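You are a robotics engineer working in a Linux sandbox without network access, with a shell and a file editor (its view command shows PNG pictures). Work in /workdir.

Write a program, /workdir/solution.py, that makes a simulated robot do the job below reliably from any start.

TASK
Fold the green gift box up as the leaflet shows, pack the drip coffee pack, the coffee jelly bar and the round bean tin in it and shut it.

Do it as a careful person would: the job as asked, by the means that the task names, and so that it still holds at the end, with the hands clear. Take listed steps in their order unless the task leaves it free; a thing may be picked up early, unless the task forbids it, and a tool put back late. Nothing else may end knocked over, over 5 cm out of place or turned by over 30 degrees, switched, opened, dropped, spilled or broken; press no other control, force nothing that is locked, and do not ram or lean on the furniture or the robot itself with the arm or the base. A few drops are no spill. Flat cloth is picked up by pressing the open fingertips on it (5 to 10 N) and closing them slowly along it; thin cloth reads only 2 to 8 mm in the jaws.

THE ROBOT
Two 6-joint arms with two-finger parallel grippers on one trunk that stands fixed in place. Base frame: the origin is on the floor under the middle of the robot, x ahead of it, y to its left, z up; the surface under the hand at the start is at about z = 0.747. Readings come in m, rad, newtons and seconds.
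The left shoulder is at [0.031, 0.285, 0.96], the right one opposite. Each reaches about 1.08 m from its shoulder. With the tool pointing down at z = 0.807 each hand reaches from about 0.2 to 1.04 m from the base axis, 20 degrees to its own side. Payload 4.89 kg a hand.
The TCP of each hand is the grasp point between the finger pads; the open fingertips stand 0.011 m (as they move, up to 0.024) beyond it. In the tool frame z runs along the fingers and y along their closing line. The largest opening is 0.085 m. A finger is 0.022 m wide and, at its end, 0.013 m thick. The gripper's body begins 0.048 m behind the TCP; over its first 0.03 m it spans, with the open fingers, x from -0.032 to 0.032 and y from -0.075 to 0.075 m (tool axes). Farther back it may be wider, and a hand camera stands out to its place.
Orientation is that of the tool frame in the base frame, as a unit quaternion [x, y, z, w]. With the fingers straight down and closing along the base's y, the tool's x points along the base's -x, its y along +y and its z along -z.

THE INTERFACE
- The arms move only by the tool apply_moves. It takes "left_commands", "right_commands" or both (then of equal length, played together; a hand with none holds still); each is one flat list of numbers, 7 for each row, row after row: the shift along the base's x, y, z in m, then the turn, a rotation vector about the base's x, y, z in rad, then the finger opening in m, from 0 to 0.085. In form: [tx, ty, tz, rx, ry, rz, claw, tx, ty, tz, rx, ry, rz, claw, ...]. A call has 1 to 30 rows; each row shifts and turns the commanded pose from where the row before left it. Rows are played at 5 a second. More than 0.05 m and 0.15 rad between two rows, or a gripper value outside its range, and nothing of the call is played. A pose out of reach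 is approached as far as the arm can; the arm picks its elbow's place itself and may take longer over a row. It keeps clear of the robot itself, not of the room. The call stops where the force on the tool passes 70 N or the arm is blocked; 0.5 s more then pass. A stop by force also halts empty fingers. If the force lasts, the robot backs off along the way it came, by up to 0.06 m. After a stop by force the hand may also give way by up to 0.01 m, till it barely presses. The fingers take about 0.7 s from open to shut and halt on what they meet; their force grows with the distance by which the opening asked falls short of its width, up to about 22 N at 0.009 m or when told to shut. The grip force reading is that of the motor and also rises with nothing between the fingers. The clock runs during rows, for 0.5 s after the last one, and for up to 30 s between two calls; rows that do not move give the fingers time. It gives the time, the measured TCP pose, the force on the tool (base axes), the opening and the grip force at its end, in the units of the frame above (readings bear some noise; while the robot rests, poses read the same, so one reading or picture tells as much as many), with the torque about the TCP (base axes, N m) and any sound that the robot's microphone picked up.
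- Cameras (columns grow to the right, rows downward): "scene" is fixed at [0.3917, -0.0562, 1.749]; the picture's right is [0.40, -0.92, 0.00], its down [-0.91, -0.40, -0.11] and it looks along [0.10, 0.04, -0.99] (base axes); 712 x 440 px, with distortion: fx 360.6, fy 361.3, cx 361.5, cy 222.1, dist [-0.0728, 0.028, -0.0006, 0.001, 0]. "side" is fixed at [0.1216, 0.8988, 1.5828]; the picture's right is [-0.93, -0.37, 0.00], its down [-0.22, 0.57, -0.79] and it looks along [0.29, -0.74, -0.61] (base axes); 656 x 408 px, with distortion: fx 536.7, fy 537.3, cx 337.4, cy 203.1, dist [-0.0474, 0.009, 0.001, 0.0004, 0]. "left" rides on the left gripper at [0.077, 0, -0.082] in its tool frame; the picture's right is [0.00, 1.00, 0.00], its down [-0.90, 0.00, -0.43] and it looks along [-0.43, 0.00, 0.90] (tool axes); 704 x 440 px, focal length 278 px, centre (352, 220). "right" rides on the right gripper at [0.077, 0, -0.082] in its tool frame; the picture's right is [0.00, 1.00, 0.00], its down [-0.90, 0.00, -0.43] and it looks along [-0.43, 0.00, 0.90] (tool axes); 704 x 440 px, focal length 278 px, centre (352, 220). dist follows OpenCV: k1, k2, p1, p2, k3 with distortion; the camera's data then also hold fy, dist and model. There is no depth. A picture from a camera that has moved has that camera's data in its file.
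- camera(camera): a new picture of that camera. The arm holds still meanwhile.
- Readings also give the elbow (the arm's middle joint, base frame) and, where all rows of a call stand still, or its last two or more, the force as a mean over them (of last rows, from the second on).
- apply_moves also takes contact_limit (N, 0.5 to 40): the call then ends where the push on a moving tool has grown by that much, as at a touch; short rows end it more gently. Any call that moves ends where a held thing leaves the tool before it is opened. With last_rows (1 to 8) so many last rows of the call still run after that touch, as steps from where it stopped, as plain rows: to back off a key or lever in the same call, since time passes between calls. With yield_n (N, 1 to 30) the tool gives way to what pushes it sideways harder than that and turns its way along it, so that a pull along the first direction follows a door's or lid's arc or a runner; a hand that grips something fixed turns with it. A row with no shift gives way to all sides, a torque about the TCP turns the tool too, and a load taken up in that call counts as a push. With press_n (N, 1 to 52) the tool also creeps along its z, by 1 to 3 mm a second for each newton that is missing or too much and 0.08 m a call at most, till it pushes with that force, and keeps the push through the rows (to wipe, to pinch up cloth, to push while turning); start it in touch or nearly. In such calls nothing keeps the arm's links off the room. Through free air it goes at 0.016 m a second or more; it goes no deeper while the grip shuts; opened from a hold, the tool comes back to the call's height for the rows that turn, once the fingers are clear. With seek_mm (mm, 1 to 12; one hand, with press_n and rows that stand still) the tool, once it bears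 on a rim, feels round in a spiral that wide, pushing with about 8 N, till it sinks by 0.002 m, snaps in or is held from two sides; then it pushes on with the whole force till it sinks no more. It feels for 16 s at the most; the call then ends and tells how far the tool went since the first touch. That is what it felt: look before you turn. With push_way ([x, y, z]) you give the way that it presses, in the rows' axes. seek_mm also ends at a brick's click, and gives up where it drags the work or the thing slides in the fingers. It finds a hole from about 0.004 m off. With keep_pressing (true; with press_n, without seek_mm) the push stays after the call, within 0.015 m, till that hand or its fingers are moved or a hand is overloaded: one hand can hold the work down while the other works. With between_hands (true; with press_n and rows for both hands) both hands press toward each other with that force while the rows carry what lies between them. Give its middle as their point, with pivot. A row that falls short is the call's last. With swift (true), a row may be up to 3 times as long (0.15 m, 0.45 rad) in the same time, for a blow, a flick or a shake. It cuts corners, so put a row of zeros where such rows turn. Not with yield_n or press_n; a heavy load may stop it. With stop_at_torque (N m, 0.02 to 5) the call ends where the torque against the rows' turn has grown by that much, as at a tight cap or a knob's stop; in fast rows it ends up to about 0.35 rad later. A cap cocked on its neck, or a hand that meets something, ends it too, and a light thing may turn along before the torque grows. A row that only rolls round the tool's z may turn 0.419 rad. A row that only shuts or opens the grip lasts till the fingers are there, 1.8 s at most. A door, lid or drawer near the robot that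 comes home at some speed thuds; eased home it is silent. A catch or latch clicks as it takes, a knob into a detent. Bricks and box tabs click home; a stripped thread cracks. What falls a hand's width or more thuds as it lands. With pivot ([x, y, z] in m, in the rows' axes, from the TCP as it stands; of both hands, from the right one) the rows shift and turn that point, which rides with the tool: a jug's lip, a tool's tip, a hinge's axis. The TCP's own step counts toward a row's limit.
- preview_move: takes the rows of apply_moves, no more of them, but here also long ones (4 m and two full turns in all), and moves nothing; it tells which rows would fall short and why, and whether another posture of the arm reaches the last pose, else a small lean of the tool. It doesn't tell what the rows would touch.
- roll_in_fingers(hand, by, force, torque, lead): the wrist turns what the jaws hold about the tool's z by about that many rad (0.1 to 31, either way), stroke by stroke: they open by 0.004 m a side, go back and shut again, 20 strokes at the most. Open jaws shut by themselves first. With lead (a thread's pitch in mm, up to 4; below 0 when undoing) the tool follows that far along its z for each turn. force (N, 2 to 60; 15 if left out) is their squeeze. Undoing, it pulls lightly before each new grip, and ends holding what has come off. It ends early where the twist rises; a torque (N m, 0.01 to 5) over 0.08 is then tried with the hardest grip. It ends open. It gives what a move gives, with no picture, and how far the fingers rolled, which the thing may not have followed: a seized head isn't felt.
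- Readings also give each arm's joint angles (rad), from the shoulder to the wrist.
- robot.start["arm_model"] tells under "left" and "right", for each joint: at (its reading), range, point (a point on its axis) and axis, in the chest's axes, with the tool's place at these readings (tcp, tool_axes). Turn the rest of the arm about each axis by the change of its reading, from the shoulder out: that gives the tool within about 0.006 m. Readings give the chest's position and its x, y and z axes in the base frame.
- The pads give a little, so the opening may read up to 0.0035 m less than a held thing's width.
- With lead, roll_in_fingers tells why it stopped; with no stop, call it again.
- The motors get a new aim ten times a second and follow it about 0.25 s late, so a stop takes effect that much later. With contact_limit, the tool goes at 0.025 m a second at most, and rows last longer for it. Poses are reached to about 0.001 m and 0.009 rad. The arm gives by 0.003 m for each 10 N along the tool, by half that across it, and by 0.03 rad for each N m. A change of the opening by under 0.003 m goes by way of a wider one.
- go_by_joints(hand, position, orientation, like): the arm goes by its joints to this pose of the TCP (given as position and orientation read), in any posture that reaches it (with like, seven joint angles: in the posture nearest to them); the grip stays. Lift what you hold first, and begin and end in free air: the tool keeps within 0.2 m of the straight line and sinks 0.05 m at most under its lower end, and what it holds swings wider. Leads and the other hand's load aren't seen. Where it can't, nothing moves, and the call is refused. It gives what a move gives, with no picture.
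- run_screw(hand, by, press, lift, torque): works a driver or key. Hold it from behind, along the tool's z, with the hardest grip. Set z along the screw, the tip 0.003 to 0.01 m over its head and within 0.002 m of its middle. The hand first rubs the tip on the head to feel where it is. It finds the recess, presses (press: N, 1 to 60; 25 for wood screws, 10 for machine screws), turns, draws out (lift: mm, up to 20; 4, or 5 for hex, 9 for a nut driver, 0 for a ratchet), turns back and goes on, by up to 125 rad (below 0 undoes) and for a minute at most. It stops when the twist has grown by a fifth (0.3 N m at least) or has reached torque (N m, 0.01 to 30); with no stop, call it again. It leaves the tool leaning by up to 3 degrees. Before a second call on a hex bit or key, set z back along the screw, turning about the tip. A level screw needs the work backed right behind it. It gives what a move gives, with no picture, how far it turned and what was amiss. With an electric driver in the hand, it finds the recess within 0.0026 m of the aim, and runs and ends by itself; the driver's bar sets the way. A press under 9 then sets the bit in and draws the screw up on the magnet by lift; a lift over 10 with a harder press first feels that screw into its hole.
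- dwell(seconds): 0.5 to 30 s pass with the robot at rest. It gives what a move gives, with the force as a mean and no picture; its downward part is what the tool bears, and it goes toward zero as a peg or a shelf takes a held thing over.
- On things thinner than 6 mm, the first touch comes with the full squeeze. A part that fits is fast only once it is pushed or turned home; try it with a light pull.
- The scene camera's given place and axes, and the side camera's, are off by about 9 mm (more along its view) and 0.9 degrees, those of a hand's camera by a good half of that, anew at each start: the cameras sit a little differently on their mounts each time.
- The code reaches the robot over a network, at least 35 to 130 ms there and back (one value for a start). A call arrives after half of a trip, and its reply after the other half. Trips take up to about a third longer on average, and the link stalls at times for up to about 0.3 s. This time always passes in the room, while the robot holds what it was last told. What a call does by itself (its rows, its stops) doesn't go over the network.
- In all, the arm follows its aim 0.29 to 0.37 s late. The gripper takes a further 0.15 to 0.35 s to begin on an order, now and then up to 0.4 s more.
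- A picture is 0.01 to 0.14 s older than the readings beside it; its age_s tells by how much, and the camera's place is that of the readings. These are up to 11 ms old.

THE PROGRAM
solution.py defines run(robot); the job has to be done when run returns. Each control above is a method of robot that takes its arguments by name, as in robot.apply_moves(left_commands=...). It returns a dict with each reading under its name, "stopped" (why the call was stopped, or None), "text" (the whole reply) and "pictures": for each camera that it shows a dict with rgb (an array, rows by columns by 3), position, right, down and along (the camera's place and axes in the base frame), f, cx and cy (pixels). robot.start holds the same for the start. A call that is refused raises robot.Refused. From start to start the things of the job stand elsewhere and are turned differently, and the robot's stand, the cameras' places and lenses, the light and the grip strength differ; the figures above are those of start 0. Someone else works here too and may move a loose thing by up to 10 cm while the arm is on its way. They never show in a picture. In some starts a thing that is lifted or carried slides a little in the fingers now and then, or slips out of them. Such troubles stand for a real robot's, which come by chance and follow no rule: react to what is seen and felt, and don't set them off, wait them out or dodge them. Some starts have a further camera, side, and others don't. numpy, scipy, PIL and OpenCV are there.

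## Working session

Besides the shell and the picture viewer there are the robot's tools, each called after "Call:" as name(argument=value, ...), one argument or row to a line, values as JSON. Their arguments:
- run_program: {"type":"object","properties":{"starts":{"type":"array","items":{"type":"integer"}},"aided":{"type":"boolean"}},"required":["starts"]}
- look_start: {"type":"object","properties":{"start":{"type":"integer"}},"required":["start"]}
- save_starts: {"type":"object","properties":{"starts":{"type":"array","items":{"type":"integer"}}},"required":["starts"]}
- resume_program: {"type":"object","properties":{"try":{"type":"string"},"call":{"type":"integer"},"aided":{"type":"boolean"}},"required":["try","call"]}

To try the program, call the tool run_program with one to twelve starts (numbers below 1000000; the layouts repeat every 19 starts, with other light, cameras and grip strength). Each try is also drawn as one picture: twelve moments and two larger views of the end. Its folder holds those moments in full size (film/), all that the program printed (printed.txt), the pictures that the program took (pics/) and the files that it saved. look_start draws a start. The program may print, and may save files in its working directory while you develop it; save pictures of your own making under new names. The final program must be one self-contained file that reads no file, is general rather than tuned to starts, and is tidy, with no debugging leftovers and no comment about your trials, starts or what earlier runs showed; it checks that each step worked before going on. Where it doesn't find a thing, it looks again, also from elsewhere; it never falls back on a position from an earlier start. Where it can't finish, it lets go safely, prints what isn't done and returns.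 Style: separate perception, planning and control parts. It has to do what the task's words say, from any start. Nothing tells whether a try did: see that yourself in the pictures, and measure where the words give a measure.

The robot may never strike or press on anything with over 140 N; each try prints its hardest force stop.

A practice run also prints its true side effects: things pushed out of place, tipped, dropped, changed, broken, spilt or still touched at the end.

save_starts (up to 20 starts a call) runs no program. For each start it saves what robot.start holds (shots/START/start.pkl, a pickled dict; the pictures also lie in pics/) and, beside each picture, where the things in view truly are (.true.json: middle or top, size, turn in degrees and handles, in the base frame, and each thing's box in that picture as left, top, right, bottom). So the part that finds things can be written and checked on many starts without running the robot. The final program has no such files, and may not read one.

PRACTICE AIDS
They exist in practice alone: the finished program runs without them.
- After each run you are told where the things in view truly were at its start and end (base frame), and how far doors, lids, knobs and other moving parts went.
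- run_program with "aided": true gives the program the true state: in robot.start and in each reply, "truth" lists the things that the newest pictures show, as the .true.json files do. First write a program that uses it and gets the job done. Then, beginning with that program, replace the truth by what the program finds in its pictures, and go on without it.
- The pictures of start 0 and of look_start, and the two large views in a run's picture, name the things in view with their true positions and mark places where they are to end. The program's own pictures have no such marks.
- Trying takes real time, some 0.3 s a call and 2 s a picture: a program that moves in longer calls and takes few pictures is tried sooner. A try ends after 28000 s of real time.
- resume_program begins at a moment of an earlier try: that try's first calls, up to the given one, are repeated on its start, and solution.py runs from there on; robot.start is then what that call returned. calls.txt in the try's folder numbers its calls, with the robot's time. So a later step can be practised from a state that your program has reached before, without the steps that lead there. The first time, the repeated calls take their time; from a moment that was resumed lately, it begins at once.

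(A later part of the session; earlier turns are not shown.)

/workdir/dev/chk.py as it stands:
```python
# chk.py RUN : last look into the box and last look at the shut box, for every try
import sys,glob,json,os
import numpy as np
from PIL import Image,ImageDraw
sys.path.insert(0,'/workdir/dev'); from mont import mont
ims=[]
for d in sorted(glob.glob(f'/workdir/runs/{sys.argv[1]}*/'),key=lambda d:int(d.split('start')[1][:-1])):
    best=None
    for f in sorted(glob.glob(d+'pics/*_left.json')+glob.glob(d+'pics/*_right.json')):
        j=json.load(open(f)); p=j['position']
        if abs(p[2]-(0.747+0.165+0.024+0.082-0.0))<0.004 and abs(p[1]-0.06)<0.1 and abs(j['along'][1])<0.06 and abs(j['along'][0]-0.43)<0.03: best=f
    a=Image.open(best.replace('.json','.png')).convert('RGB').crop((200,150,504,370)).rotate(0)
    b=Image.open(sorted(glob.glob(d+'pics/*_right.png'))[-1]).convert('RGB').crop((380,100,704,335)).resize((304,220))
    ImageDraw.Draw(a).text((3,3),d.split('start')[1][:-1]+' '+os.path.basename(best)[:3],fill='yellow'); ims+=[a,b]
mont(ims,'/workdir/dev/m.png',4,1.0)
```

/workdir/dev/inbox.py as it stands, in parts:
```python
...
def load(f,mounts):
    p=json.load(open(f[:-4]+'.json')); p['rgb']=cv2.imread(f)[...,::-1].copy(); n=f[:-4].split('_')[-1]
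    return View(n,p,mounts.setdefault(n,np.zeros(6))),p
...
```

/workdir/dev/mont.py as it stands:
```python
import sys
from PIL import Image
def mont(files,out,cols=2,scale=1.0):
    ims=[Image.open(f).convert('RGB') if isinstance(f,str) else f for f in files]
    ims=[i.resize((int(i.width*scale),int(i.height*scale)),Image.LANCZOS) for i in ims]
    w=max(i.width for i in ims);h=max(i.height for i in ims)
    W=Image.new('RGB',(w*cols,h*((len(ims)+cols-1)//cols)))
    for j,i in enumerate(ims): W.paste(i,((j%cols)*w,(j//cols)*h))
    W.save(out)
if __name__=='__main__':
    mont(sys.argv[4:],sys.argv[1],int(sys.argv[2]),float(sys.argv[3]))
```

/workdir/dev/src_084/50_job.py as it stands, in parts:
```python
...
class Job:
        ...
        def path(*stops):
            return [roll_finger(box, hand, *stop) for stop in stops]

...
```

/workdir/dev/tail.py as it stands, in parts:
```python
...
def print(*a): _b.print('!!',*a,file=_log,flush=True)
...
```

View /workdir/runs/084_start327/film.png

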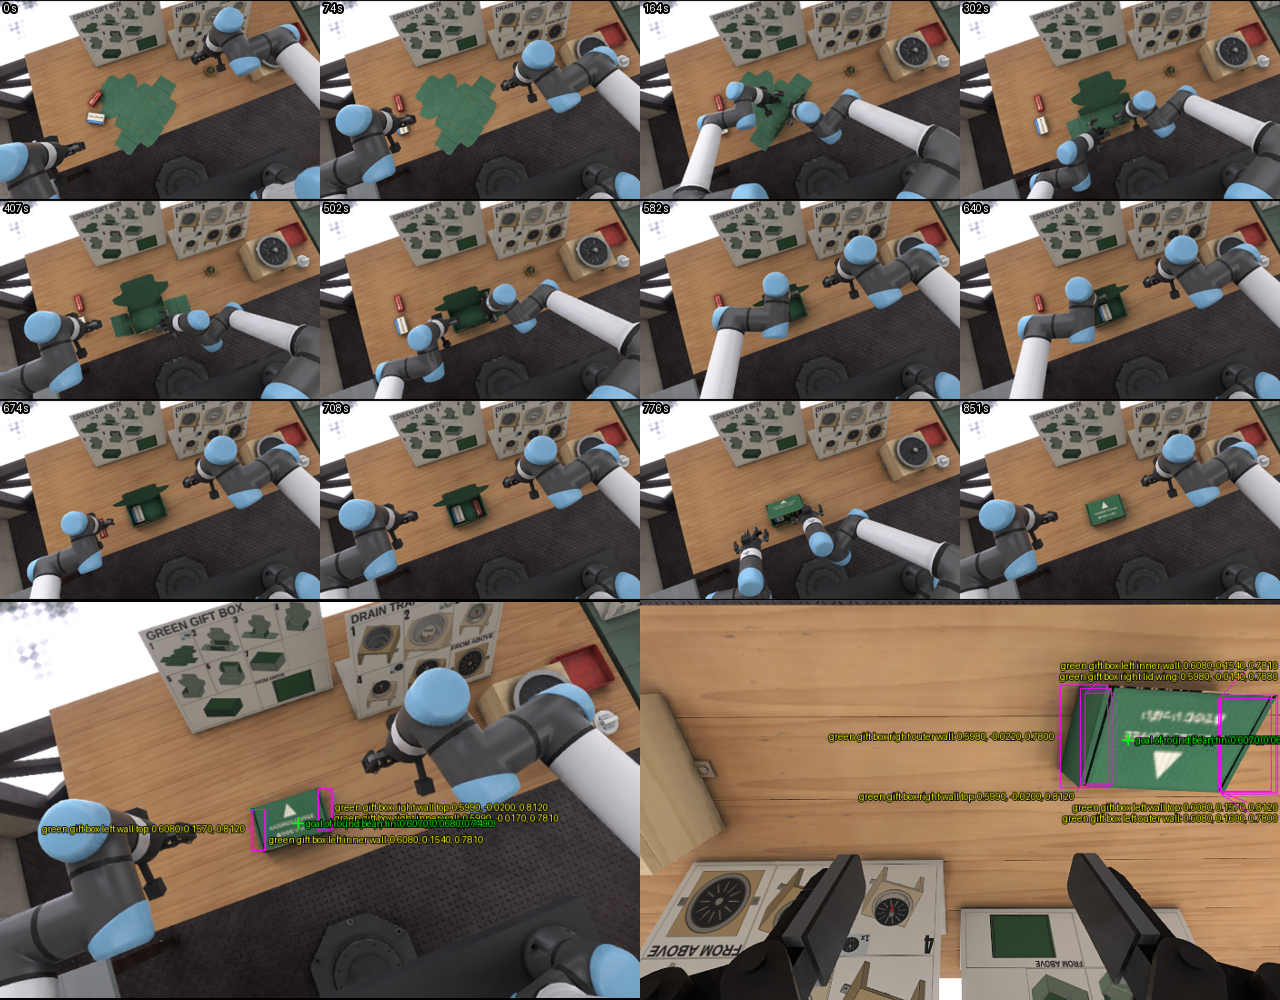

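```bash
cd /workdir; python3 - <<'EOF'
import sys,json; sys.path.insert(0,'dev')
from mont import mont
from PIL import Image
d='runs/084_start327/pics/'
ims=[Image.open(d+n+'.png').convert('RGB') for n in('519_right','528_right','526_scene','531_scene')]
print(json.load(open(d+'528_right.json'))['position'],json.load(open(d+'528_right.json'))['along'])
mont(ims,'dev/m.png',2,0.85)
EOF
```

```text
[0.5404, 0.0596, 1.0137] [0.4323, 0.0028, -0.9018]
```

View /workdir/dev/m.png

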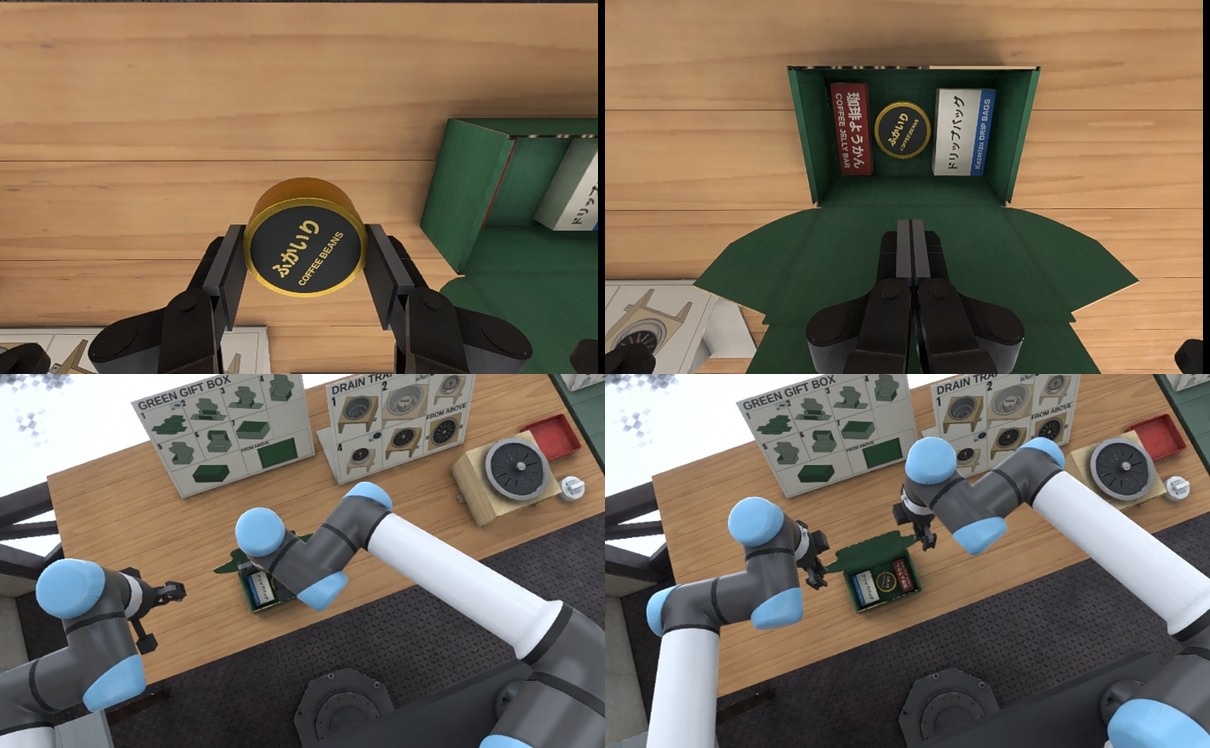

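```bash
cd /workdir; sed -i 's/<0.004 and abs(p\[1\]/<0.007 and abs(p[1]/; s/crop((200,150,504,370))/crop((200,50,504,270))/' dev/chk.py; python3 - <<'EOF'
import glob,json,os
for s in (318,321,324):
    out=[]
    for f in sorted(glob.glob(f'runs/084_start{s}/pics/*_left.json')+glob.glob(f'runs/084_start{s}/pics/*_right.json')):
        j=json.load(open(f)); p=j['position']
        if p[2]<0.97 and abs(j['along'][2]+0.9)<0.06 and abs(p[1]-0.06)>0.13: out.append(f"{os.path.basename(f)[:5]}({p[0]:.2f},{p[1]:.2f},{p[2]-.747:.2f})")
    print(s,' '.join(out))
EOF
```

```text
318 025_l(0.78,0.26,0.16) 071_r(0.64,-0.21,0.18) 086_r(0.64,-0.21,0.16) 101_r(0.65,-0.21,0.16) 121_r(0.65,-0.08,0.19) 360_l(0.59,0.42,0.16) 382_l(0.61,0.36,0.16) 389_l(0.53,0.28,0.22) 420_l(0.73,0.38,0.16) 427_l(0.53,0.28,0.22) 458_r(0.63,-0.30,0.16) 466_r(0.56,-0.16,0.22)
321 024_r(0.52,-0.23,0.16) 047_l(0.51,0.33,0.16) 383_l(0.51,0.42,0.16) 390_l(0.48,0.28,0.22) 421_l(0.77,0.32,0.16) 443_l(0.82,0.40,0.16) 450_l(0.48,0.28,0.22) 481_r(0.52,-0.28,0.16)
324 025_l(0.65,0.39,0.16) 101_r(0.54,-0.09,0.19) 108_r(0.61,-0.11,0.14) 342_l(0.58,0.42,0.16) 349_l(0.50,0.29,0.22) 380_l(0.70,0.32,0.16) 387_l(0.49,0.28,0.22) 418_r(0.50,-0.37,0.16) 446_r(0.51,-0.16,0.16)
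```

```bash
cd /workdir; for s in 318 321 324; do ls runs/084_start$s/pics | grep png | awk -F_ -v s=$s '{n=$1+0; if((s==318&&n>350&&n<384)||(s==321&&n>414&&n<445)||(s==324&&n>414&&n<460))printf "%s ",$0}'; echo; done
```

```text
351_left.png 352_right.png 354_scene.png 355_left.png 356_right.png 358_left.png 360_left.png 368_scene.png 369_left.png 370_right.png 372_scene.png 373_left.png 374_right.png 376_scene.png 377_left.png 378_right.png 380_left.png 382_left.png 
415_scene.png 416_left.png 417_right.png 419_left.png 421_left.png 429_scene.png 430_left.png 431_right.png 433_scene.png 434_left.png 435_right.png 437_scene.png 438_left.png 439_right.png 441_left.png 443_left.png 
416_right.png 418_right.png 428_scene.png 429_left.png 430_right.png 432_scene.png 433_left.png 434_right.png 436_scene.png 437_left.png 438_right.png 440_scene.png 441_left.png 442_right.png 444_right.png 446_right.png 452_scene.png 453_left.png 454_right.png 
```

```bash
cd /workdir; python3 - <<'EOF'
import sys,json; sys.path.insert(0,'dev')
from mont import mont
from PIL import Image,ImageDraw
ims=[]
for s,ns in ((318,('360_left','354_scene','368_scene')),(321,('421_left','415_scene','429_scene')),(324,('418_right','412_scene','428_scene'))):
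    import glob
    for n in ns:
        fs=glob.glob(f'runs/084_start{s}/pics/{n}.png') or sorted(glob.glob(f'runs/084_start{s}/pics/41*_scene.png'))
        im=Image.open(fs[0]).convert('RGB').resize((704,440)); ImageDraw.Draw(im).text((3,3),f'{s} {fs[0][-14:]}',fill='yellow'); ims.append(im)
mont(ims,'dev/m.png',3,0.68)
EOF
```

```text
(no output)
```

View /workdir/dev/m.png

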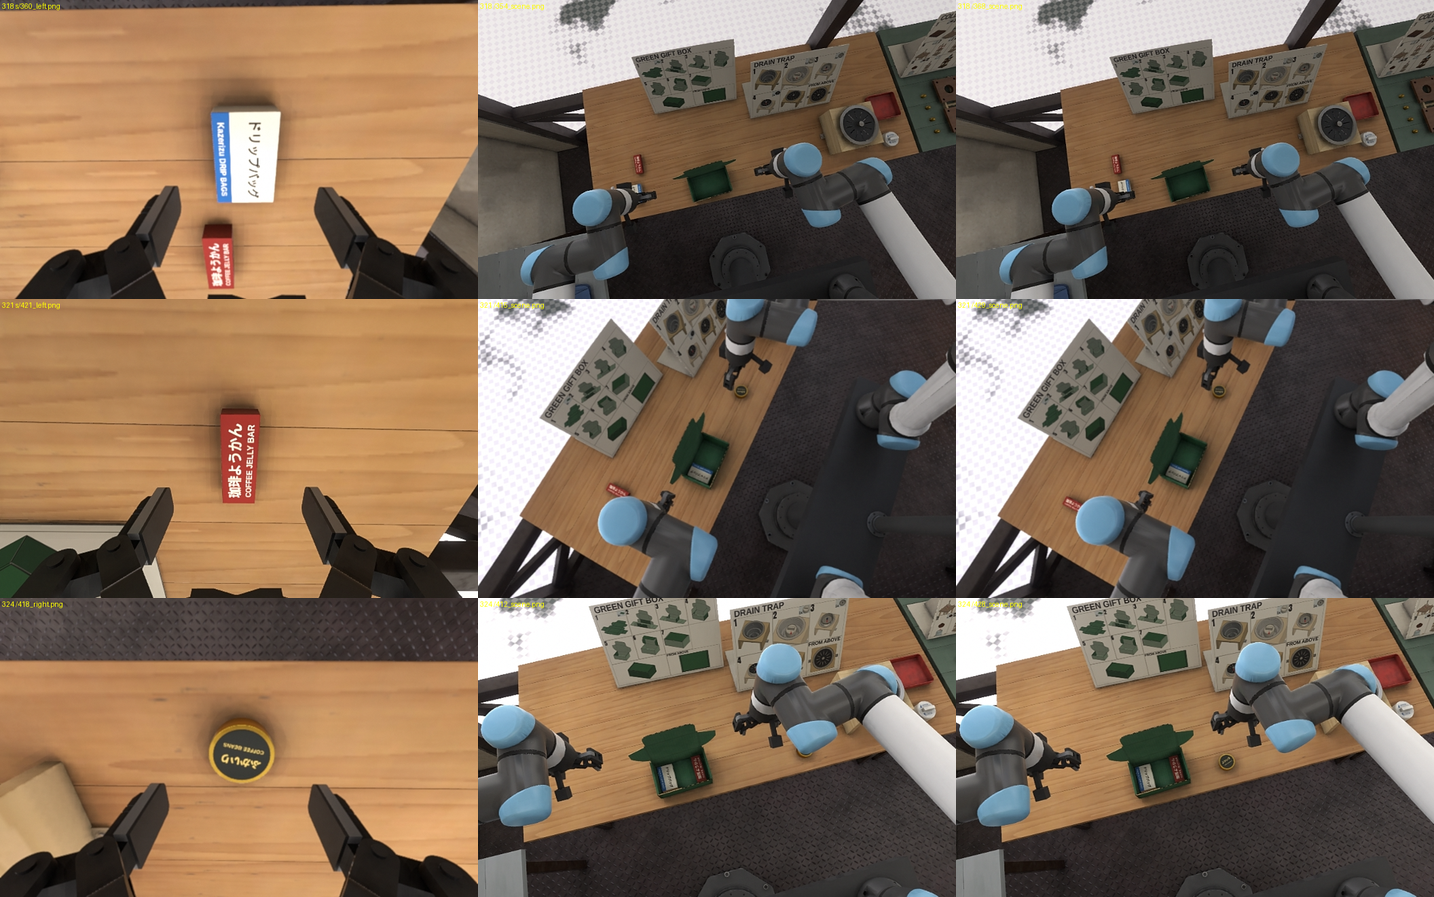

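```bash
cd /workdir; cmp solution.py dev/final_084.py
```

```text
(no output)
```

Call:
run_program(
  starts=[328,329,330,331,332,333,334,335,336,337,338,339],
)

```text
start 328: the program ran to its end; ended at 693 s after 437 calls; force stops 0; side effects: none; picture: runs/085_start328/film.png
truly, at the start (base frame, m): green gift box middle [0.719, 0.025, 0.748], turned 125.0 degrees; drip coffee pack middle [0.633, 0.453, 0.758], turned 66.0 degrees; green gift box inside top [0.715, 0.022, 0.749], turned 125.0 degrees; coffee jelly bar middle [0.96, 0.32, 0.757], turned -126.0 degrees; round bean tin middle [0.655, -0.379, 0.758], turned 170.0 degrees; green gift box tuck flap middle [0.508, -0.125, 0.748], turned to -0.0 degrees (shut 90.0, open 0.0); green gift box lid middle [0.576, -0.077, 0.748], turned to -0.0 degrees (shut 90.0, open 0.0); green gift box left lid wing middle [0.637, -0.164, 0.748], turned to 0.0 degrees (shut 90.0, open 0.0); green gift box right lid wing middle [0.514, 0.01, 0.748], turned to 0.0 degrees (shut 90.0, open 0.0); green gift box back wall middle [0.647, -0.026, 0.748], turned to -0.0 degrees (shut 90.0, open 0.0); green gift box left back ear middle [0.714, -0.118, 0.748], turned to 0.0 degrees (shut 90.0, open 0.0); green gift box right back ear middle [0.583, 0.067, 0.748], turned to 0.0 degrees (shut 90.0, open 0.0); green gift box left outer wall middle [0.79, -0.076, 0.748], turned to -0.0 degrees (shut 90.0, open 0.0); green gift box right inner wall middle [0.608, 0.18, 0.748], turned to 0.0 degrees (shut 90.0, open 0.0); green gift box left wall top middle [0.81, -0.104, 0.748], turned to 0.0 degrees (shut 90.0, open 0.0); green gift box right wall top middle [0.628, 0.153, 0.748], turned to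 0.0 degrees (shut 90.0, open 0.0)
truly, at the end (base frame, m): green gift box middle [0.655, 0.069, 0.748], turned -91.0 degrees; drip coffee pack middle [0.663, 0.12, 0.76], turned -5.0 degrees; green gift box inside top [0.659, 0.069, 0.749], turned -91.0 degrees; round bean tin middle [0.655, 0.061, 0.76], turned 170.0 degrees; green gift box left wall top middle [0.657, 0.158, 0.812], turned to 88.6 degrees (shut 90.0, open 0.0); green gift box right wall top middle [0.653, -0.02, 0.812], turned to 90.2 degrees (shut 90.0, open 0.0); green gift box left lid wing middle [0.664, 0.152, 0.787], turned to 89.1 degrees (shut 90.0, open 0.0); green gift box right lid wing middle [0.66, -0.014, 0.787], turned to 89.1 degrees (shut 90.0, open 0.0); green gift box left outer wall middle [0.657, 0.16, 0.78], turned to 89.6 degrees (shut 90.0, open 0.0); green gift box right outer wall middle [0.653, -0.022, 0.78], turned to 89.6 degrees (shut 90.0, open 0.0); green gift box left inner wall middle [0.657, 0.155, 0.781], turned to 90.7 degrees (shut 90.0, open 0.0); green gift box right back ear middle [0.688, -0.02, 0.781], turned to 89.5 degrees (shut 90.0, open 0.0); green gift box right inner wall middle [0.653, -0.017, 0.781], turned to 89.1 degrees (shut 90.0, open 0.0); green gift box left back ear middle [0.692, 0.157, 0.781], turned to 89.5 degrees (shut 90.0, open 0.0); green gift box left front ear middle [0.626, 0.158, 0.779], turned to 89.5 degrees (shut 90.0, open 0.0); green gift box right front ear middle [0.622, -0.019, 0.779], turned to 89.5 degrees (shut 90.0, open 0.0)
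truly, parts that move: green gift box tuck flap turns from 90 (shut) to 0 (open) degrees: -0 at the start, -6.9 to 121.4 on the way, 82.8 at the end; green gift box lid turns from 90 (shut) to 0 (open) degrees: -0 at the start, -8.1 to 96.2 on the way, 96.2 at the end; green gift box left lid wing turns from 90 (shut) to 0 (open) degrees: 0 at the start, 0 to 92.9 on the way, 89.1 at the end; green gift box right lid wing turns from 90 (shut) to 0 (open) degrees: 0 at the start, -9.3 to 100.9 on the way, 89.1 at the end; green gift box back wall turns from 90 (shut) to 0 (open) degrees: -0 at the start, -0.1 to 89.2 on the way, 84.4 at the end; green gift box left back ear turns from 90 (shut) to 0 (open) degrees: 0 at the start, 0 to 140.9 on the way, 89.5 at the end; green gift box right back ear turns from 90 (shut) to 0 (open) degrees: 0 at the start, 0 to 141.9 on the way, 89.5 at the end; green gift box left outer wall turns from 90 (shut) to 0 (open) degrees: -0 at the start, -0.5 to 91.7 on the way, 89.6 at the end
The box is folded, packed and shut.

start 329: the program ran to its end; ended at 789 s after 506 calls; force stops 0; side effects: none; picture: runs/085_start329/film.png
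truly, at the start (base frame, m): green gift box middle [0.684, 0.066, 0.748], turned -46.0 degrees; drip coffee pack middle [0.8, 0.398, 0.758], turned -82.0 degrees; green gift box inside top [0.687, 0.069, 0.749], turned -46.0 degrees; coffee jelly bar middle [0.888, 0.399, 0.757], turned -110.0 degrees; round bean tin middle [0.766, -0.199, 0.758], turned 126.0 degrees; green gift box right front ear middle [0.701, -0.075, 0.748], turned to -0.0 degrees (shut 90.0, open 0.0); green gift box front wall middle [0.621, 0.005, 0.748], turned to 0.0 degrees (shut 90.0, open 0.0); green gift box right outer wall middle [0.77, -0.022, 0.748], turned to -0.0 degrees (shut 90.0, open 0.0); green gift box right wall top middle [0.794, -0.046, 0.748], turned to 0.0 degrees (shut 90.0, open 0.0); green gift box left front ear middle [0.543, 0.087, 0.748], turned to -0.0 degrees (shut 90.0, open 0.0); green gift box right inner wall middle [0.817, -0.07, 0.748], turned to 0.0 degrees (shut 90.0, open 0.0); green gift box right back ear middle [0.825, 0.046, 0.748], turned to 0.0 degrees (shut 90.0, open 0.0); green gift box left outer wall middle [0.598, 0.154, 0.748], turned to -0.0 degrees (shut 90.0, open 0.0); green gift box back wall middle [0.747, 0.128, 0.748], turned to -0.0 degrees (shut 90.0, open 0.0); green gift box left wall top middle [0.574, 0.179, 0.748], turned to -0.0 degrees (shut 90.0, open 0.0); green gift box left lid wing middle [0.735, 0.265, 0.748], turned to 0.0 degrees (shut 90.0, open 0.0)
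truly, at the end (base frame, m): green gift box middle [0.657, 0.069, 0.748], turned -90.0 degrees; drip coffee pack middle [0.658, 0.122, 0.76], turned -1.0 degrees; green gift box inside top [0.661, 0.069, 0.749], turned -90.0 degrees; coffee jelly bar middle [0.666, 0.007, 0.759], turned -180.0 degrees; round bean tin middle [0.662, 0.058, 0.76], turned 126.0 degrees; green gift box left wall top middle [0.657, 0.158, 0.812], turned to 88.7 degrees (shut 90.0, open 0.0); green gift box right wall top middle [0.658, -0.02, 0.812], turned to 88.5 degrees (shut 90.0, open 0.0); green gift box left lid wing middle [0.655, 0.152, 0.788], turned to 89.0 degrees (shut 90.0, open 0.0); green gift box left outer wall middle [0.657, 0.16, 0.78], turned to 89.6 degrees (shut 90.0, open 0.0); green gift box right lid wing middle [0.657, -0.014, 0.788], turned to 89.0 degrees (shut 90.0, open 0.0); green gift box left inner wall middle [0.657, 0.155, 0.781], turned to 90.6 degrees (shut 90.0, open 0.0); green gift box left front ear middle [0.625, 0.157, 0.779], turned to 89.5 degrees (shut 90.0, open 0.0); green gift box right outer wall middle [0.658, -0.022, 0.78], turned to 89.6 degrees (shut 90.0, open 0.0); green gift box left back ear middle [0.687, 0.158, 0.778], turned to 89.5 degrees (shut 90.0, open 0.0); green gift box right inner wall middle [0.658, -0.017, 0.781], turned to 90.9 degrees (shut 90.0, open 0.0); green gift box right front ear middle [0.626, -0.02, 0.779], turned to 89.5 degrees (shut 90.0, open 0.0)
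truly, parts that move: green gift box right front ear turns from 90 (shut) to 0 (open) degrees: -0 at the start, -0 to 141.9 on the way, 89.5 at the end; green gift box front wall turns from 90 (shut) to 0 (open) degrees: 0 at the start, -25.1 to 136.7 on the way, 88.7 at the end; green gift box right outer wall turns from 90 (shut) to 0 (open) degrees: -0 at the start, -0.4 to 97.8 on the way, 89.6 at the end; green gift box right wall top turns from 90 (shut) to 0 (open) degrees: 0 at the start, 0 to 101.8 on the way, 88.5 at the end; green gift box left front ear turns from 90 (shut) to 0 (open) degrees: -0 at the start, -0 to 133.6 on the way, 89.5 at the end; green gift box right inner wall turns from 90 (shut) to 0 (open) degrees: 0 at the start, 0 to 93.8 on the way, 90.9 at the end; green gift box right back ear turns from 90 (shut) to 0 (open) degrees: 0 at the start, 0 to 144.4 on the way, 89.5 at the end; green gift box left outer wall turns from 90 (shut) to 0 (open) degrees: -0 at the start, -0.5 to 91.7 on the way, 89.6 at the end
Trouble: the left inner wall did not come flat.
The box is folded, packed and shut.

start 330: the program ran to its end; ended at 732 s after 486 calls; force stops 0; side effects: none; picture: runs/085_start330/film.png
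truly, at the start (base frame, m): green gift box middle [0.696, 0.031, 0.748], turned -69.0 degrees; drip coffee pack middle [0.672, 0.372, 0.758], turned 31.0 degrees; green gift box inside top [0.7, 0.033, 0.749], turned -69.0 degrees; coffee jelly bar middle [0.81, 0.257, 0.757], turned 35.0 degrees; round bean tin middle [0.635, -0.395, 0.758], turned -12.0 degrees; green gift box right front ear middle [0.656, -0.105, 0.748], turned to -0.0 degrees (shut 90.0, open 0.0); green gift box left inner wall middle [0.628, 0.21, 0.748], turned to 0.0 degrees (shut 90.0, open 0.0); green gift box left front ear middle [0.575, 0.106, 0.748], turned to -0.0 degrees (shut 90.0, open 0.0); green gift box left wall top middle [0.64, 0.178, 0.748], turned to 0.0 degrees (shut 90.0, open 0.0); green gift box left outer wall middle [0.653, 0.146, 0.748], turned to -0.0 degrees (shut 90.0, open 0.0); green gift box front wall middle [0.614, 0.0, 0.748], turned to 0.0 degrees (shut 90.0, open 0.0); green gift box right wall top middle [0.752, -0.116, 0.748], turned to 0.0 degrees (shut 90.0, open 0.0); green gift box right outer wall middle [0.74, -0.084, 0.748], turned to -0.0 degrees (shut 90.0, open 0.0); green gift box right inner wall middle [0.764, -0.147, 0.748], turned to 0.0 degrees (shut 90.0, open 0.0); green gift box left back ear middle [0.737, 0.168, 0.748], turned to 0.0 degrees (shut 90.0, open 0.0); green gift box right back ear middle [0.817, -0.044, 0.748], turned to 0.0 degrees (shut 90.0, open 0.0)
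truly, at the end (base frame, m): green gift box middle [0.662, 0.075, 0.748], turned -87.0 degrees; drip coffee pack middle [0.663, 0.13, 0.76], turned 2.0 degrees; green gift box inside top [0.666, 0.075, 0.749], turned -87.0 degrees; coffee jelly bar middle [0.665, 0.016, 0.759], turned 1.0 degrees; round bean tin middle [0.661, 0.069, 0.76], turned -13.0 degrees; green gift box right wall top middle [0.667, -0.014, 0.812], turned to 89.5 degrees (shut 90.0, open 0.0); green gift box left wall top middle [0.658, 0.164, 0.812], turned to 88.3 degrees (shut 90.0, open 0.0); green gift box right lid wing middle [0.668, -0.008, 0.787], turned to 89.1 degrees (shut 90.0, open 0.0); green gift box right outer wall middle [0.667, -0.016, 0.78], turned to 89.6 degrees (shut 90.0, open 0.0); green gift box right inner wall middle [0.667, -0.011, 0.781], turned to 89.9 degrees (shut 90.0, open 0.0); green gift box right front ear middle [0.635, -0.015, 0.779], turned to 89.5 degrees (shut 90.0, open 0.0); green gift box left lid wing middle [0.66, 0.158, 0.787], turned to 89.1 degrees (shut 90.0, open 0.0); green gift box left outer wall middle [0.658, 0.166, 0.78], turned to 89.6 degrees (shut 90.0, open 0.0); green gift box left inner wall middle [0.658, 0.161, 0.781], turned to 91.1 degrees (shut 90.0, open 0.0); green gift box left back ear middle [0.689, 0.165, 0.779], turned to 89.5 degrees (shut 90.0, open 0.0); green gift box left front ear middle [0.626, 0.162, 0.779], turned to 89.5 degrees (shut 90.0, open 0.0)
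truly, parts that move: green gift box right front ear turns from 90 (shut) to 0 (open) degrees: -0 at the start, -0 to 136.9 on the way, 89.5 at the end; green gift box left inner wall turns from 90 (shut) to 0 (open) degrees: 0 at the start, 0 to 94.8 on the way, 91.1 at the end; green gift box left front ear turns from 90 (shut) to 0 (open) degrees: -0 at the start, -0 to 135.5 on the way, 89.5 at the end; green gift box left wall top turns from 90 (shut) to 0 (open) degrees: 0 at the start, -0.1 to 102.9 on the way, 88.3 at the end; green gift box left outer wall turns from 90 (shut) to 0 (open) degrees: -0 at the start, -0 to 91.4 on the way, 89.6 at the end; green gift box front wall turns from 90 (shut) to 0 (open) degrees: 0 at the start, -28 to 136.3 on the way, 88.8 at the end; green gift box right wall top turns from 90 (shut) to 0 (open) degrees: 0 at the start, 0 to 96.4 on the way, 89.5 at the end; green gift box right outer wall turns from 90 (shut) to 0 (open) degrees: -0 at the start, -0 to 92.9 on the way, 89.6 at the end
The box is folded, packed and shut.

start 331: the program ran to its end; ended at 795 s after 500 calls; force stops 0; side effects: none; picture: runs/085_start331/film.png
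truly, at the start (base frame, m): green gift box middle [0.707, 0.159, 0.748], turned -61.0 degrees; drip coffee pack middle [0.71, 0.468, 0.758], turned -36.0 degrees; green gift box inside top [0.71, 0.161, 0.749], turned -61.0 degrees; coffee jelly bar middle [0.882, 0.33, 0.759], turned -61.0 degrees; round bean tin middle [0.702, -0.23, 0.758], turned -28.0 degrees; green gift box left inner wall middle [0.613, 0.326, 0.748], turned to -0.0 degrees (shut 90.0, open 0.0); green gift box right front ear middle [0.687, 0.018, 0.748], turned to -0.0 degrees (shut 90.0, open 0.0); green gift box left wall top middle [0.63, 0.296, 0.748], turned to -0.0 degrees (shut 90.0, open 0.0); green gift box left outer wall middle [0.646, 0.267, 0.748], turned to 0.0 degrees (shut 90.0, open 0.0); green gift box left back ear middle [0.726, 0.3, 0.748], turned to 0.0 degrees (shut 90.0, open 0.0); green gift box right wall top middle [0.784, 0.022, 0.748], turned to -0.0 degrees (shut 90.0, open 0.0); green gift box right outer wall middle [0.767, 0.052, 0.748], turned to -0.0 degrees (shut 90.0, open 0.0); green gift box front wall middle [0.63, 0.116, 0.748], turned to 0.0 degrees (shut 90.0, open 0.0); green gift box right inner wall middle [0.8, -0.007, 0.748], turned to -0.0 degrees (shut 90.0, open 0.0); green gift box left front ear middle [0.576, 0.216, 0.748], turned to 0.0 degrees (shut 90.0, open 0.0); green gift box left lid wing middle [0.808, 0.339, 0.748], turned to 0.0 degrees (shut 90.0, open 0.0)
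truly, at the end (base frame, m): green gift box middle [0.607, 0.073, 0.748], turned -96.0 degrees; drip coffee pack middle [0.617, 0.121, 0.76], turned -6.0 degrees; green gift box inside top [0.611, 0.072, 0.749], turned -96.0 degrees; coffee jelly bar middle [0.601, 0.013, 0.759], turned -7.0 degrees; round bean tin middle [0.608, 0.062, 0.76], turned -30.0 degrees; green gift box right wall top middle [0.598, -0.015, 0.812], turned to 89.3 degrees (shut 90.0, open 0.0); green gift box left wall top middle [0.616, 0.161, 0.812], turned to 88.1 degrees (shut 90.0, open 0.0); green gift box right lid wing middle [0.6, -0.01, 0.788], turned to 89.0 degrees (shut 90.0, open 0.0); green gift box left lid wing middle [0.617, 0.155, 0.788], turned to 89.0 degrees (shut 90.0, open 0.0); green gift box right outer wall middle [0.598, -0.018, 0.78], turned to 89.6 degrees (shut 90.0, open 0.0); green gift box left outer wall middle [0.617, 0.163, 0.78], turned to 89.6 degrees (shut 90.0, open 0.0); green gift box right inner wall middle [0.599, -0.013, 0.781], turned to 90.0 degrees (shut 90.0, open 0.0); green gift box left front ear middle [0.585, 0.164, 0.779], turned to 89.5 degrees (shut 90.0, open 0.0); green gift box left inner wall middle [0.616, 0.158, 0.781], turned to 91.2 degrees (shut 90.0, open 0.0); green gift box right front ear middle [0.567, -0.012, 0.779], turned to 89.5 degrees (shut 90.0, open 0.0); green gift box left back ear middle [0.648, 0.158, 0.779], turned to 89.5 degrees (shut 90.0, open 0.0)
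truly, parts that move: green gift box left inner wall turns from 90 (shut) to 0 (open) degrees: -0 at the start, -0 to 91.9 on the way, 91.2 at the end; green gift box right front ear turns from 90 (shut) to 0 (open) degrees: -0 at the start, -0 to 135.9 on the way, 89.5 at the end; green gift box left wall top turns from 90 (shut) to 0 (open) degrees: -0 at the start, -0.1 to 103.3 on the way, 88.1 at the end; green gift box left outer wall turns from 90 (shut) to 0 (open) degrees: 0 at the start, 0 to 90.3 on the way, 89.6 at the end; green gift box left back ear turns from 90 (shut) to 0 (open) degrees: 0 at the start, 0 to 139 on the way, 89.5 at the end; green gift box right wall top turns from 90 (shut) to 0 (open) degrees: -0 at the start, -0.3 to 102.7 on the way, 89.3 at the end; green gift box right outer wall turns from 90 (shut) to 0 (open) degrees: -0 at the start, -0 to 90.9 on the way, 89.6 at the end; green gift box front wall turns from 90 (shut) to 0 (open) degrees: 0 at the start, -25.1 to 136.2 on the way, 89.2 at the end
Trouble: stopped in row 2 (right hand): the held thing left the tool.
The box is folded, packed and shut.

start 332: the program ran to its end; ended at 817 s after 514 calls; force stops 0; side effects: none; picture: runs/085_start332/film.png
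truly, at the start (base frame, m): green gift box middle [0.751, -0.028, 0.748], turned -83.0 degrees; drip coffee pack middle [0.823, 0.254, 0.758], turned -75.0 degrees; green gift box inside top [0.755, -0.027, 0.749], turned -83.0 degrees; coffee jelly bar middle [0.685, 0.322, 0.757], turned 58.0 degrees; round bean tin middle [0.788, -0.318, 0.758], turned 115.0 degrees; green gift box left inner wall middle [0.727, 0.162, 0.748], turned to 0.0 degrees (shut 90.0, open 0.0); green gift box left wall top middle [0.731, 0.128, 0.748], turned to 0.0 degrees (shut 90.0, open 0.0); green gift box left outer wall middle [0.736, 0.094, 0.748], turned to -0.0 degrees (shut 90.0, open 0.0); green gift box left front ear middle [0.651, 0.074, 0.748], turned to -0.0 degrees (shut 90.0, open 0.0); green gift box left back ear middle [0.823, 0.095, 0.748], turned to 0.0 degrees (shut 90.0, open 0.0); green gift box right front ear middle [0.679, -0.151, 0.748], turned to -0.0 degrees (shut 90.0, open 0.0); green gift box left lid wing middle [0.912, 0.1, 0.748], turned to 0.0 degrees (shut 90.0, open 0.0); green gift box front wall middle [0.664, -0.039, 0.748], turned to 0.0 degrees (shut 90.0, open 0.0); green gift box right wall top middle [0.771, -0.184, 0.748], turned to 0.0 degrees (shut 90.0, open 0.0); green gift box right inner wall middle [0.775, -0.217, 0.748], turned to 0.0 degrees (shut 90.0, open 0.0); green gift box right outer wall middle [0.766, -0.15, 0.748], turned to -0.0 degrees (shut 90.0, open 0.0)
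truly, at the end (base frame, m): drip coffee pack middle [0.659, 0.109, 0.76], turned -2.0 degrees; round bean tin middle [0.655, 0.051, 0.76], turned 114.0 degrees; green gift box left wall top middle [0.655, 0.148, 0.812], turned to 88.3 degrees (shut 90.0, open 0.0); green gift box right wall top middle [0.653, -0.029, 0.812], turned to 88.8 degrees (shut 90.0, open 0.0); green gift box left lid wing middle [0.655, 0.142, 0.788], turned to 89.0 degrees (shut 90.0, open 0.0); green gift box right lid wing middle [0.653, -0.023, 0.788], turned to 89.0 degrees (shut 90.0, open 0.0); green gift box left outer wall middle [0.655, 0.151, 0.78], turned to 89.6 degrees (shut 90.0, open 0.0); green gift box right outer wall middle [0.653, -0.032, 0.78], turned to 89.6 degrees (shut 90.0, open 0.0); green gift box left inner wall middle [0.655, 0.145, 0.781], turned to 91.1 degrees (shut 90.0, open 0.0); green gift box right inner wall middle [0.653, -0.026, 0.781], turned to 90.6 degrees (shut 90.0, open 0.0); green gift box left front ear middle [0.624, 0.149, 0.779], turned to 89.5 degrees (shut 90.0, open 0.0); green gift box lid middle [0.655, 0.06, 0.812], turned to 89.5 degrees (shut 90.0, open 0.0); green gift box tuck flap middle [0.6, 0.06, 0.784], turned to 90.1 degrees (shut 90.0, open 0.0); green gift box front wall middle [0.598, 0.06, 0.78], turned to 89.2 degrees (shut 90.0, open 0.0); green gift box back wall middle [0.71, 0.059, 0.78], turned to 90.2 degrees (shut 90.0, open 0.0)
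truly, parts that move: green gift box left inner wall turns from 90 (shut) to 0 (open) degrees: 0 at the start, 0 to 93.3 on the way, 91.1 at the end; green gift box left wall top turns from 90 (shut) to 0 (open) degrees: 0 at the start, -0.2 to 103.3 on the way, 88.3 at the end; green gift box left outer wall turns from 90 (shut) to 0 (open) degrees: -0 at the start, -0.8 to 90.6 on the way, 89.6 at the end; green gift box left front ear turns from 90 (shut) to 0 (open) degrees: -0 at the start, -0 to 135.8 on the way, 89.5 at the end; green gift box left back ear turns from 90 (shut) to 0 (open) degrees: 0 at the start, 0 to 137.5 on the way, 89.5 at the end; green gift box right front ear turns from 90 (shut) to 0 (open) degrees: -0 at the start, -0 to 136.5 on the way, 89.5 at the end; green gift box left lid wing turns from 90 (shut) to 0 (open) degrees: 0 at the start, 0 to 93.2 on the way, 89 at the end; green gift box front wall turns from 90 (shut) to 0 (open) degrees: 0 at the start, -24.8 to 136.8 on the way, 89.2 at the end
Trouble: stopped in row 3 (right hand): the held thing left the tool.
The box is folded, packed and shut.

start 333: the program ran to its end; ended at 799 s after 507 calls; force stops 0; side effects: none; picture: runs/085_start333/film.png
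truly, at the start (base frame, m): green gift box middle [0.677, -0.052, 0.748], turned -98.0 degrees; drip coffee pack middle [0.665, 0.262, 0.758], turned 97.0 degrees; green gift box inside top [0.681, -0.052, 0.749], turned -98.0 degrees; coffee jelly bar middle [0.722, 0.346, 0.757], turned -180.0 degrees; round bean tin middle [0.62, -0.37, 0.758], turned -73.0 degrees; green gift box right front ear middle [0.575, -0.151, 0.748], turned to -0.0 degrees (shut 90.0, open 0.0); green gift box right outer wall middle [0.659, -0.173, 0.748], turned to -0.0 degrees (shut 90.0, open 0.0); green gift box right wall top middle [0.654, -0.207, 0.748], turned to 0.0 degrees (shut 90.0, open 0.0); green gift box front wall middle [0.59, -0.039, 0.748], turned to 0.0 degrees (shut 90.0, open 0.0); green gift box right inner wall middle [0.649, -0.241, 0.748], turned to 0.0 degrees (shut 90.0, open 0.0); green gift box right back ear middle [0.746, -0.176, 0.748], turned to 0.0 degrees (shut 90.0, open 0.0); green gift box left inner wall middle [0.705, 0.137, 0.748], turned to 0.0 degrees (shut 90.0, open 0.0); green gift box left front ear middle [0.608, 0.073, 0.748], turned to -0.0 degrees (shut 90.0, open 0.0); green gift box left wall top middle [0.7, 0.104, 0.748], turned to 0.0 degrees (shut 90.0, open 0.0); green gift box back wall middle [0.764, -0.065, 0.748], turned to -0.0 degrees (shut 90.0, open 0.0); green gift box left outer wall middle [0.695, 0.07, 0.748], turned to -0.0 degrees (shut 90.0, open 0.0)
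truly, at the end (base frame, m): green gift box middle [0.65, 0.082, 0.748], turned -91.0 degrees; round bean tin middle [0.648, 0.073, 0.76], turned -84.0 degrees; green gift box right wall top middle [0.648, -0.007, 0.812], turned to 88.7 degrees (shut 90.0, open 0.0); green gift box left wall top middle [0.651, 0.17, 0.812], turned to 88.1 degrees (shut 90.0, open 0.0); green gift box right lid wing middle [0.65, -0.001, 0.788], turned to 89.0 degrees (shut 90.0, open 0.0); green gift box left lid wing middle [0.654, 0.164, 0.788], turned to 89.0 degrees (shut 90.0, open 0.0); green gift box right outer wall middle [0.648, -0.009, 0.78], turned to 89.6 degrees (shut 90.0, open 0.0); green gift box left outer wall middle [0.652, 0.173, 0.78], turned to 89.6 degrees (shut 90.0, open 0.0); green gift box right inner wall middle [0.648, -0.004, 0.781], turned to 90.6 degrees (shut 90.0, open 0.0); green gift box left inner wall middle [0.651, 0.167, 0.781], turned to 91.2 degrees (shut 90.0, open 0.0); green gift box right front ear middle [0.616, -0.006, 0.779], turned to 89.5 degrees (shut 90.0, open 0.0); green gift box left front ear middle [0.62, 0.171, 0.779], turned to 89.5 degrees (shut 90.0, open 0.0); green gift box lid middle [0.653, 0.081, 0.812], turned to 92.1 degrees (shut 90.0, open 0.0); green gift box tuck flap middle [0.597, 0.083, 0.782], turned to 87.3 degrees (shut 90.0, open 0.0); green gift box back wall middle [0.706, 0.08, 0.78], turned to 88.3 degrees (shut 90.0, open 0.0); green gift box front wall middle [0.593, 0.083, 0.78], turned to 88.8 degrees (shut 90.0, open 0.0)
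truly, parts that move: green gift box right front ear turns from 90 (shut) to 0 (open) degrees: -0 at the start, -0 to 132.9 on the way, 89.5 at the end; green gift box right outer wall turns from 90 (shut) to 0 (open) degrees: -0 at the start, -0 to 90.4 on the way, 89.6 at the end; green gift box right wall top turns from 90 (shut) to 0 (open) degrees: 0 at the start, -0.1 to 93.1 on the way, 88.7 at the end; green gift box front wall turns from 90 (shut) to 0 (open) degrees: 0 at the start, -25.4 to 136.1 on the way, 88.8 at the end; green gift box right inner wall turns from 90 (shut) to 0 (open) degrees: 0 at the start, 0 to 100.2 on the way, 90.6 at the end; green gift box right back ear turns from 90 (shut) to 0 (open) degrees: 0 at the start, 0 to 142.7 on the way, 89.5 at the end; green gift box left inner wall turns from 90 (shut) to 0 (open) degrees: 0 at the start, 0 to 106.5 on the way, 91.2 at the end; green gift box left front ear turns from 90 (shut) to 0 (open) degrees: -0 at the start, -0 to 134.4 on the way, 89.5 at the end
Trouble: something keeps the lid from coming level.
The box is folded, packed and shut.

start 334: the program ran to its end; ended at 788 s after 478 calls; force stops 0; side effects: none; picture: runs/085_start334/film.png
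truly, at the start (base frame, m): green gift box middle [0.502, 0.049, 0.748], turned -98.0 degrees; drip coffee pack middle [0.675, 0.519, 0.758], turned 150.0 degrees; green gift box inside top [0.506, 0.048, 0.749], turned -98.0 degrees; coffee jelly bar middle [0.648, 0.375, 0.757], turned -29.0 degrees; round bean tin middle [0.498, -0.275, 0.758], turned -62.0 degrees; green gift box right back ear middle [0.572, -0.075, 0.748], turned to 0.0 degrees (shut 90.0, open 0.0); green gift box right lid wing middle [0.662, -0.08, 0.748], turned to 0.0 degrees (shut 90.0, open 0.0); green gift box right wall top middle [0.481, -0.107, 0.748], turned to 0.0 degrees (shut 90.0, open 0.0); green gift box right outer wall middle [0.485, -0.073, 0.748], turned to -0.0 degrees (shut 90.0, open 0.0); green gift box right inner wall middle [0.476, -0.14, 0.748], turned to 0.0 degrees (shut 90.0, open 0.0); green gift box left inner wall middle [0.527, 0.238, 0.748], turned to 0.0 degrees (shut 90.0, open 0.0); green gift box lid middle [0.675, 0.026, 0.748], turned to -0.0 degrees (shut 90.0, open 0.0); green gift box back wall middle [0.589, 0.037, 0.748], turned to -0.0 degrees (shut 90.0, open 0.0); green gift box left wall top middle [0.523, 0.205, 0.748], turned to 0.0 degrees (shut 90.0, open 0.0); green gift box tuck flap middle [0.758, 0.014, 0.748], turned to -0.0 degrees (shut 90.0, open 0.0); green gift box left outer wall middle [0.518, 0.171, 0.748], turned to -0.0 degrees (shut 90.0, open 0.0)
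truly, at the end (base frame, m): green gift box middle [0.6, 0.072, 0.748], turned -93.0 degrees; drip coffee pack middle [0.607, 0.127, 0.76], turned 175.0 degrees; green gift box inside top [0.604, 0.072, 0.749], turned -93.0 degrees; coffee jelly bar middle [0.6, 0.014, 0.759], turned -2.0 degrees; round bean tin middle [0.596, 0.065, 0.76], turned -67.0 degrees; green gift box right wall top middle [0.595, -0.016, 0.812], turned to 88.3 degrees (shut 90.0, open 0.0); green gift box left wall top middle [0.605, 0.161, 0.812], turned to 88.8 degrees (shut 90.0, open 0.0); green gift box right lid wing middle [0.596, -0.011, 0.788], turned to 89.0 degrees (shut 90.0, open 0.0); green gift box right outer wall middle [0.595, -0.019, 0.78], turned to 89.6 degrees (shut 90.0, open 0.0); green gift box left lid wing middle [0.605, 0.155, 0.788], turned to 89.0 degrees (shut 90.0, open 0.0); green gift box right inner wall middle [0.595, -0.014, 0.781], turned to 91.1 degrees (shut 90.0, open 0.0); green gift box right back ear middle [0.626, -0.018, 0.779], turned to 89.5 degrees (shut 90.0, open 0.0); green gift box left outer wall middle [0.605, 0.163, 0.78], turned to 89.6 degrees (shut 90.0, open 0.0); green gift box left inner wall middle [0.605, 0.158, 0.781], turned to 90.5 degrees (shut 90.0, open 0.0); green gift box right front ear middle [0.564, -0.015, 0.778], turned to 89.5 degrees (shut 90.0, open 0.0); green gift box left front ear middle [0.574, 0.162, 0.778], turned to 89.5 degrees (shut 90.0, open 0.0)
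truly, parts that move: green gift box right back ear turns from 90 (shut) to 0 (open) degrees: 0 at the start, 0 to 140.9 on the way, 89.5 at the end; green gift box right lid wing turns from 90 (shut) to 0 (open) degrees: 0 at the start, -7 to 95.3 on the way, 89 at the end; green gift box right wall top turns from 90 (shut) to 0 (open) degrees: 0 at the start, 0 to 100.3 on the way, 88.3 at the end; green gift box right outer wall turns from 90 (shut) to 0 (open) degrees: -0 at the start, -0.5 to 91.6 on the way, 89.6 at the end; green gift box right inner wall turns from 90 (shut) to 0 (open) degrees: 0 at the start, 0 to 97.4 on the way, 91.1 at the end; green gift box left inner wall turns from 90 (shut) to 0 (open) degrees: 0 at the start, 0 to 97.5 on the way, 90.5 at the end; green gift box lid turns from 90 (shut) to 0 (open) degrees: -0 at the start, -7.5 to 90.1 on the way, 90.1 at the end; green gift box back wall turns from 90 (shut) to 0 (open) degrees: -0 at the start, -0.1 to 89.4 on the way, 89.4 at the end
Trouble: something keeps the lid from coming level.
The box is folded, packed and shut.

start 335: the program ran to its end; ended at 745 s after 487 calls; force stops 0; side effects: none; picture: runs/085_start335/film.png
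truly, at the start (base frame, m): green gift box middle [0.662, 0.08, 0.748], turned -96.0 degrees; drip coffee pack middle [0.75, 0.351, 0.758], turned -55.0 degrees; green gift box inside top [0.666, 0.08, 0.749], turned -96.0 degrees; coffee jelly bar middle [0.854, 0.253, 0.757], turned 98.0 degrees; round bean tin middle [0.706, -0.396, 0.758], turned 154.0 degrees; green gift box left inner wall middle [0.683, 0.27, 0.748], turned to 0.0 degrees (shut 90.0, open 0.0); green gift box left wall top middle [0.679, 0.236, 0.748], turned to 0.0 degrees (shut 90.0, open 0.0); green gift box left outer wall middle [0.675, 0.202, 0.748], turned to -0.0 degrees (shut 90.0, open 0.0); green gift box left front ear middle [0.588, 0.202, 0.748], turned to -0.0 degrees (shut 90.0, open 0.0); green gift box right inner wall middle [0.642, -0.11, 0.748], turned to 0.0 degrees (shut 90.0, open 0.0); green gift box left back ear middle [0.76, 0.183, 0.748], turned to 0.0 degrees (shut 90.0, open 0.0); green gift box right wall top middle [0.645, -0.076, 0.748], turned to 0.0 degrees (shut 90.0, open 0.0); green gift box right outer wall middle [0.649, -0.042, 0.748], turned to -0.0 degrees (shut 90.0, open 0.0); green gift box right front ear middle [0.564, -0.023, 0.748], turned to -0.0 degrees (shut 90.0, open 0.0); green gift box left lid wing middle [0.848, 0.167, 0.748], turned to 0.0 degrees (shut 90.0, open 0.0); green gift box right back ear middle [0.736, -0.042, 0.748], turned to 0.0 degrees (shut 90.0, open 0.0)
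truly, at the end (base frame, m): green gift box middle [0.608, 0.069, 0.748], turned -93.0 degrees; drip coffee pack middle [0.613, 0.121, 0.76], turned -3.0 degrees; green gift box inside top [0.612, 0.069, 0.749], turned -93.0 degrees; coffee jelly bar middle [0.605, 0.01, 0.759], turned 176.0 degrees; round bean tin middle [0.61, 0.06, 0.76], turned 151.0 degrees; green gift box left wall top middle [0.612, 0.158, 0.812], turned to 88.2 degrees (shut 90.0, open 0.0); green gift box right wall top middle [0.604, -0.019, 0.812], turned to 88.3 degrees (shut 90.0, open 0.0); green gift box left lid wing middle [0.615, 0.152, 0.787], turned to 89.0 degrees (shut 90.0, open 0.0); green gift box left outer wall middle [0.612, 0.16, 0.78], turned to 89.6 degrees (shut 90.0, open 0.0); green gift box right lid wing middle [0.608, -0.014, 0.787], turned to 89.1 degrees (shut 90.0, open 0.0); green gift box left inner wall middle [0.612, 0.155, 0.781], turned to 91.1 degrees (shut 90.0, open 0.0); green gift box left front ear middle [0.58, 0.159, 0.779], turned to 89.5 degrees (shut 90.0, open 0.0); green gift box right outer wall middle [0.604, -0.022, 0.78], turned to 89.6 degrees (shut 90.0, open 0.0); green gift box left back ear middle [0.645, 0.156, 0.78], turned to 89.5 degrees (shut 90.0, open 0.0); green gift box right inner wall middle [0.604, -0.017, 0.781], turned to 91.1 degrees (shut 90.0, open 0.0); green gift box right back ear middle [0.637, -0.021, 0.78], turned to 89.5 degrees (shut 90.0, open 0.0)
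truly, parts that move: green gift box left inner wall turns from 90 (shut) to 0 (open) degrees: 0 at the start, 0 to 94.3 on the way, 91.1 at the end; green gift box left wall top turns from 90 (shut) to 0 (open) degrees: 0 at the start, -0.5 to 103.3 on the way, 88.2 at the end; green gift box left outer wall turns from 90 (shut) to 0 (open) degrees: -0 at the start, -0.5 to 90.3 on the way, 89.6 at the end; green gift box left front ear turns from 90 (shut) to 0 (open) degrees: -0 at the start, -0 to 135 on the way, 89.5 at the end; green gift box right inner wall turns from 90 (shut) to 0 (open) degrees: 0 at the start, 0 to 101.6 on the way, 91.1 at the end; green gift box left back ear turns from 90 (shut) to 0 (open) degrees: 0 at the start, 0 to 139.8 on the way, 89.5 at the end; green gift box right wall top turns from 90 (shut) to 0 (open) degrees: 0 at the start, 0 to 102.7 on the way, 88.3 at the end; green gift box right outer wall turns from 90 (shut) to 0 (open) degrees: -0 at the start, -0.4 to 90.4 on the way, 89.6 at the end
The box is folded, packed and shut.

start 336: the program ran to its end; ended at 751 s after 477 calls; force stops 0; side effects: none; picture: runs/085_start336/film.png
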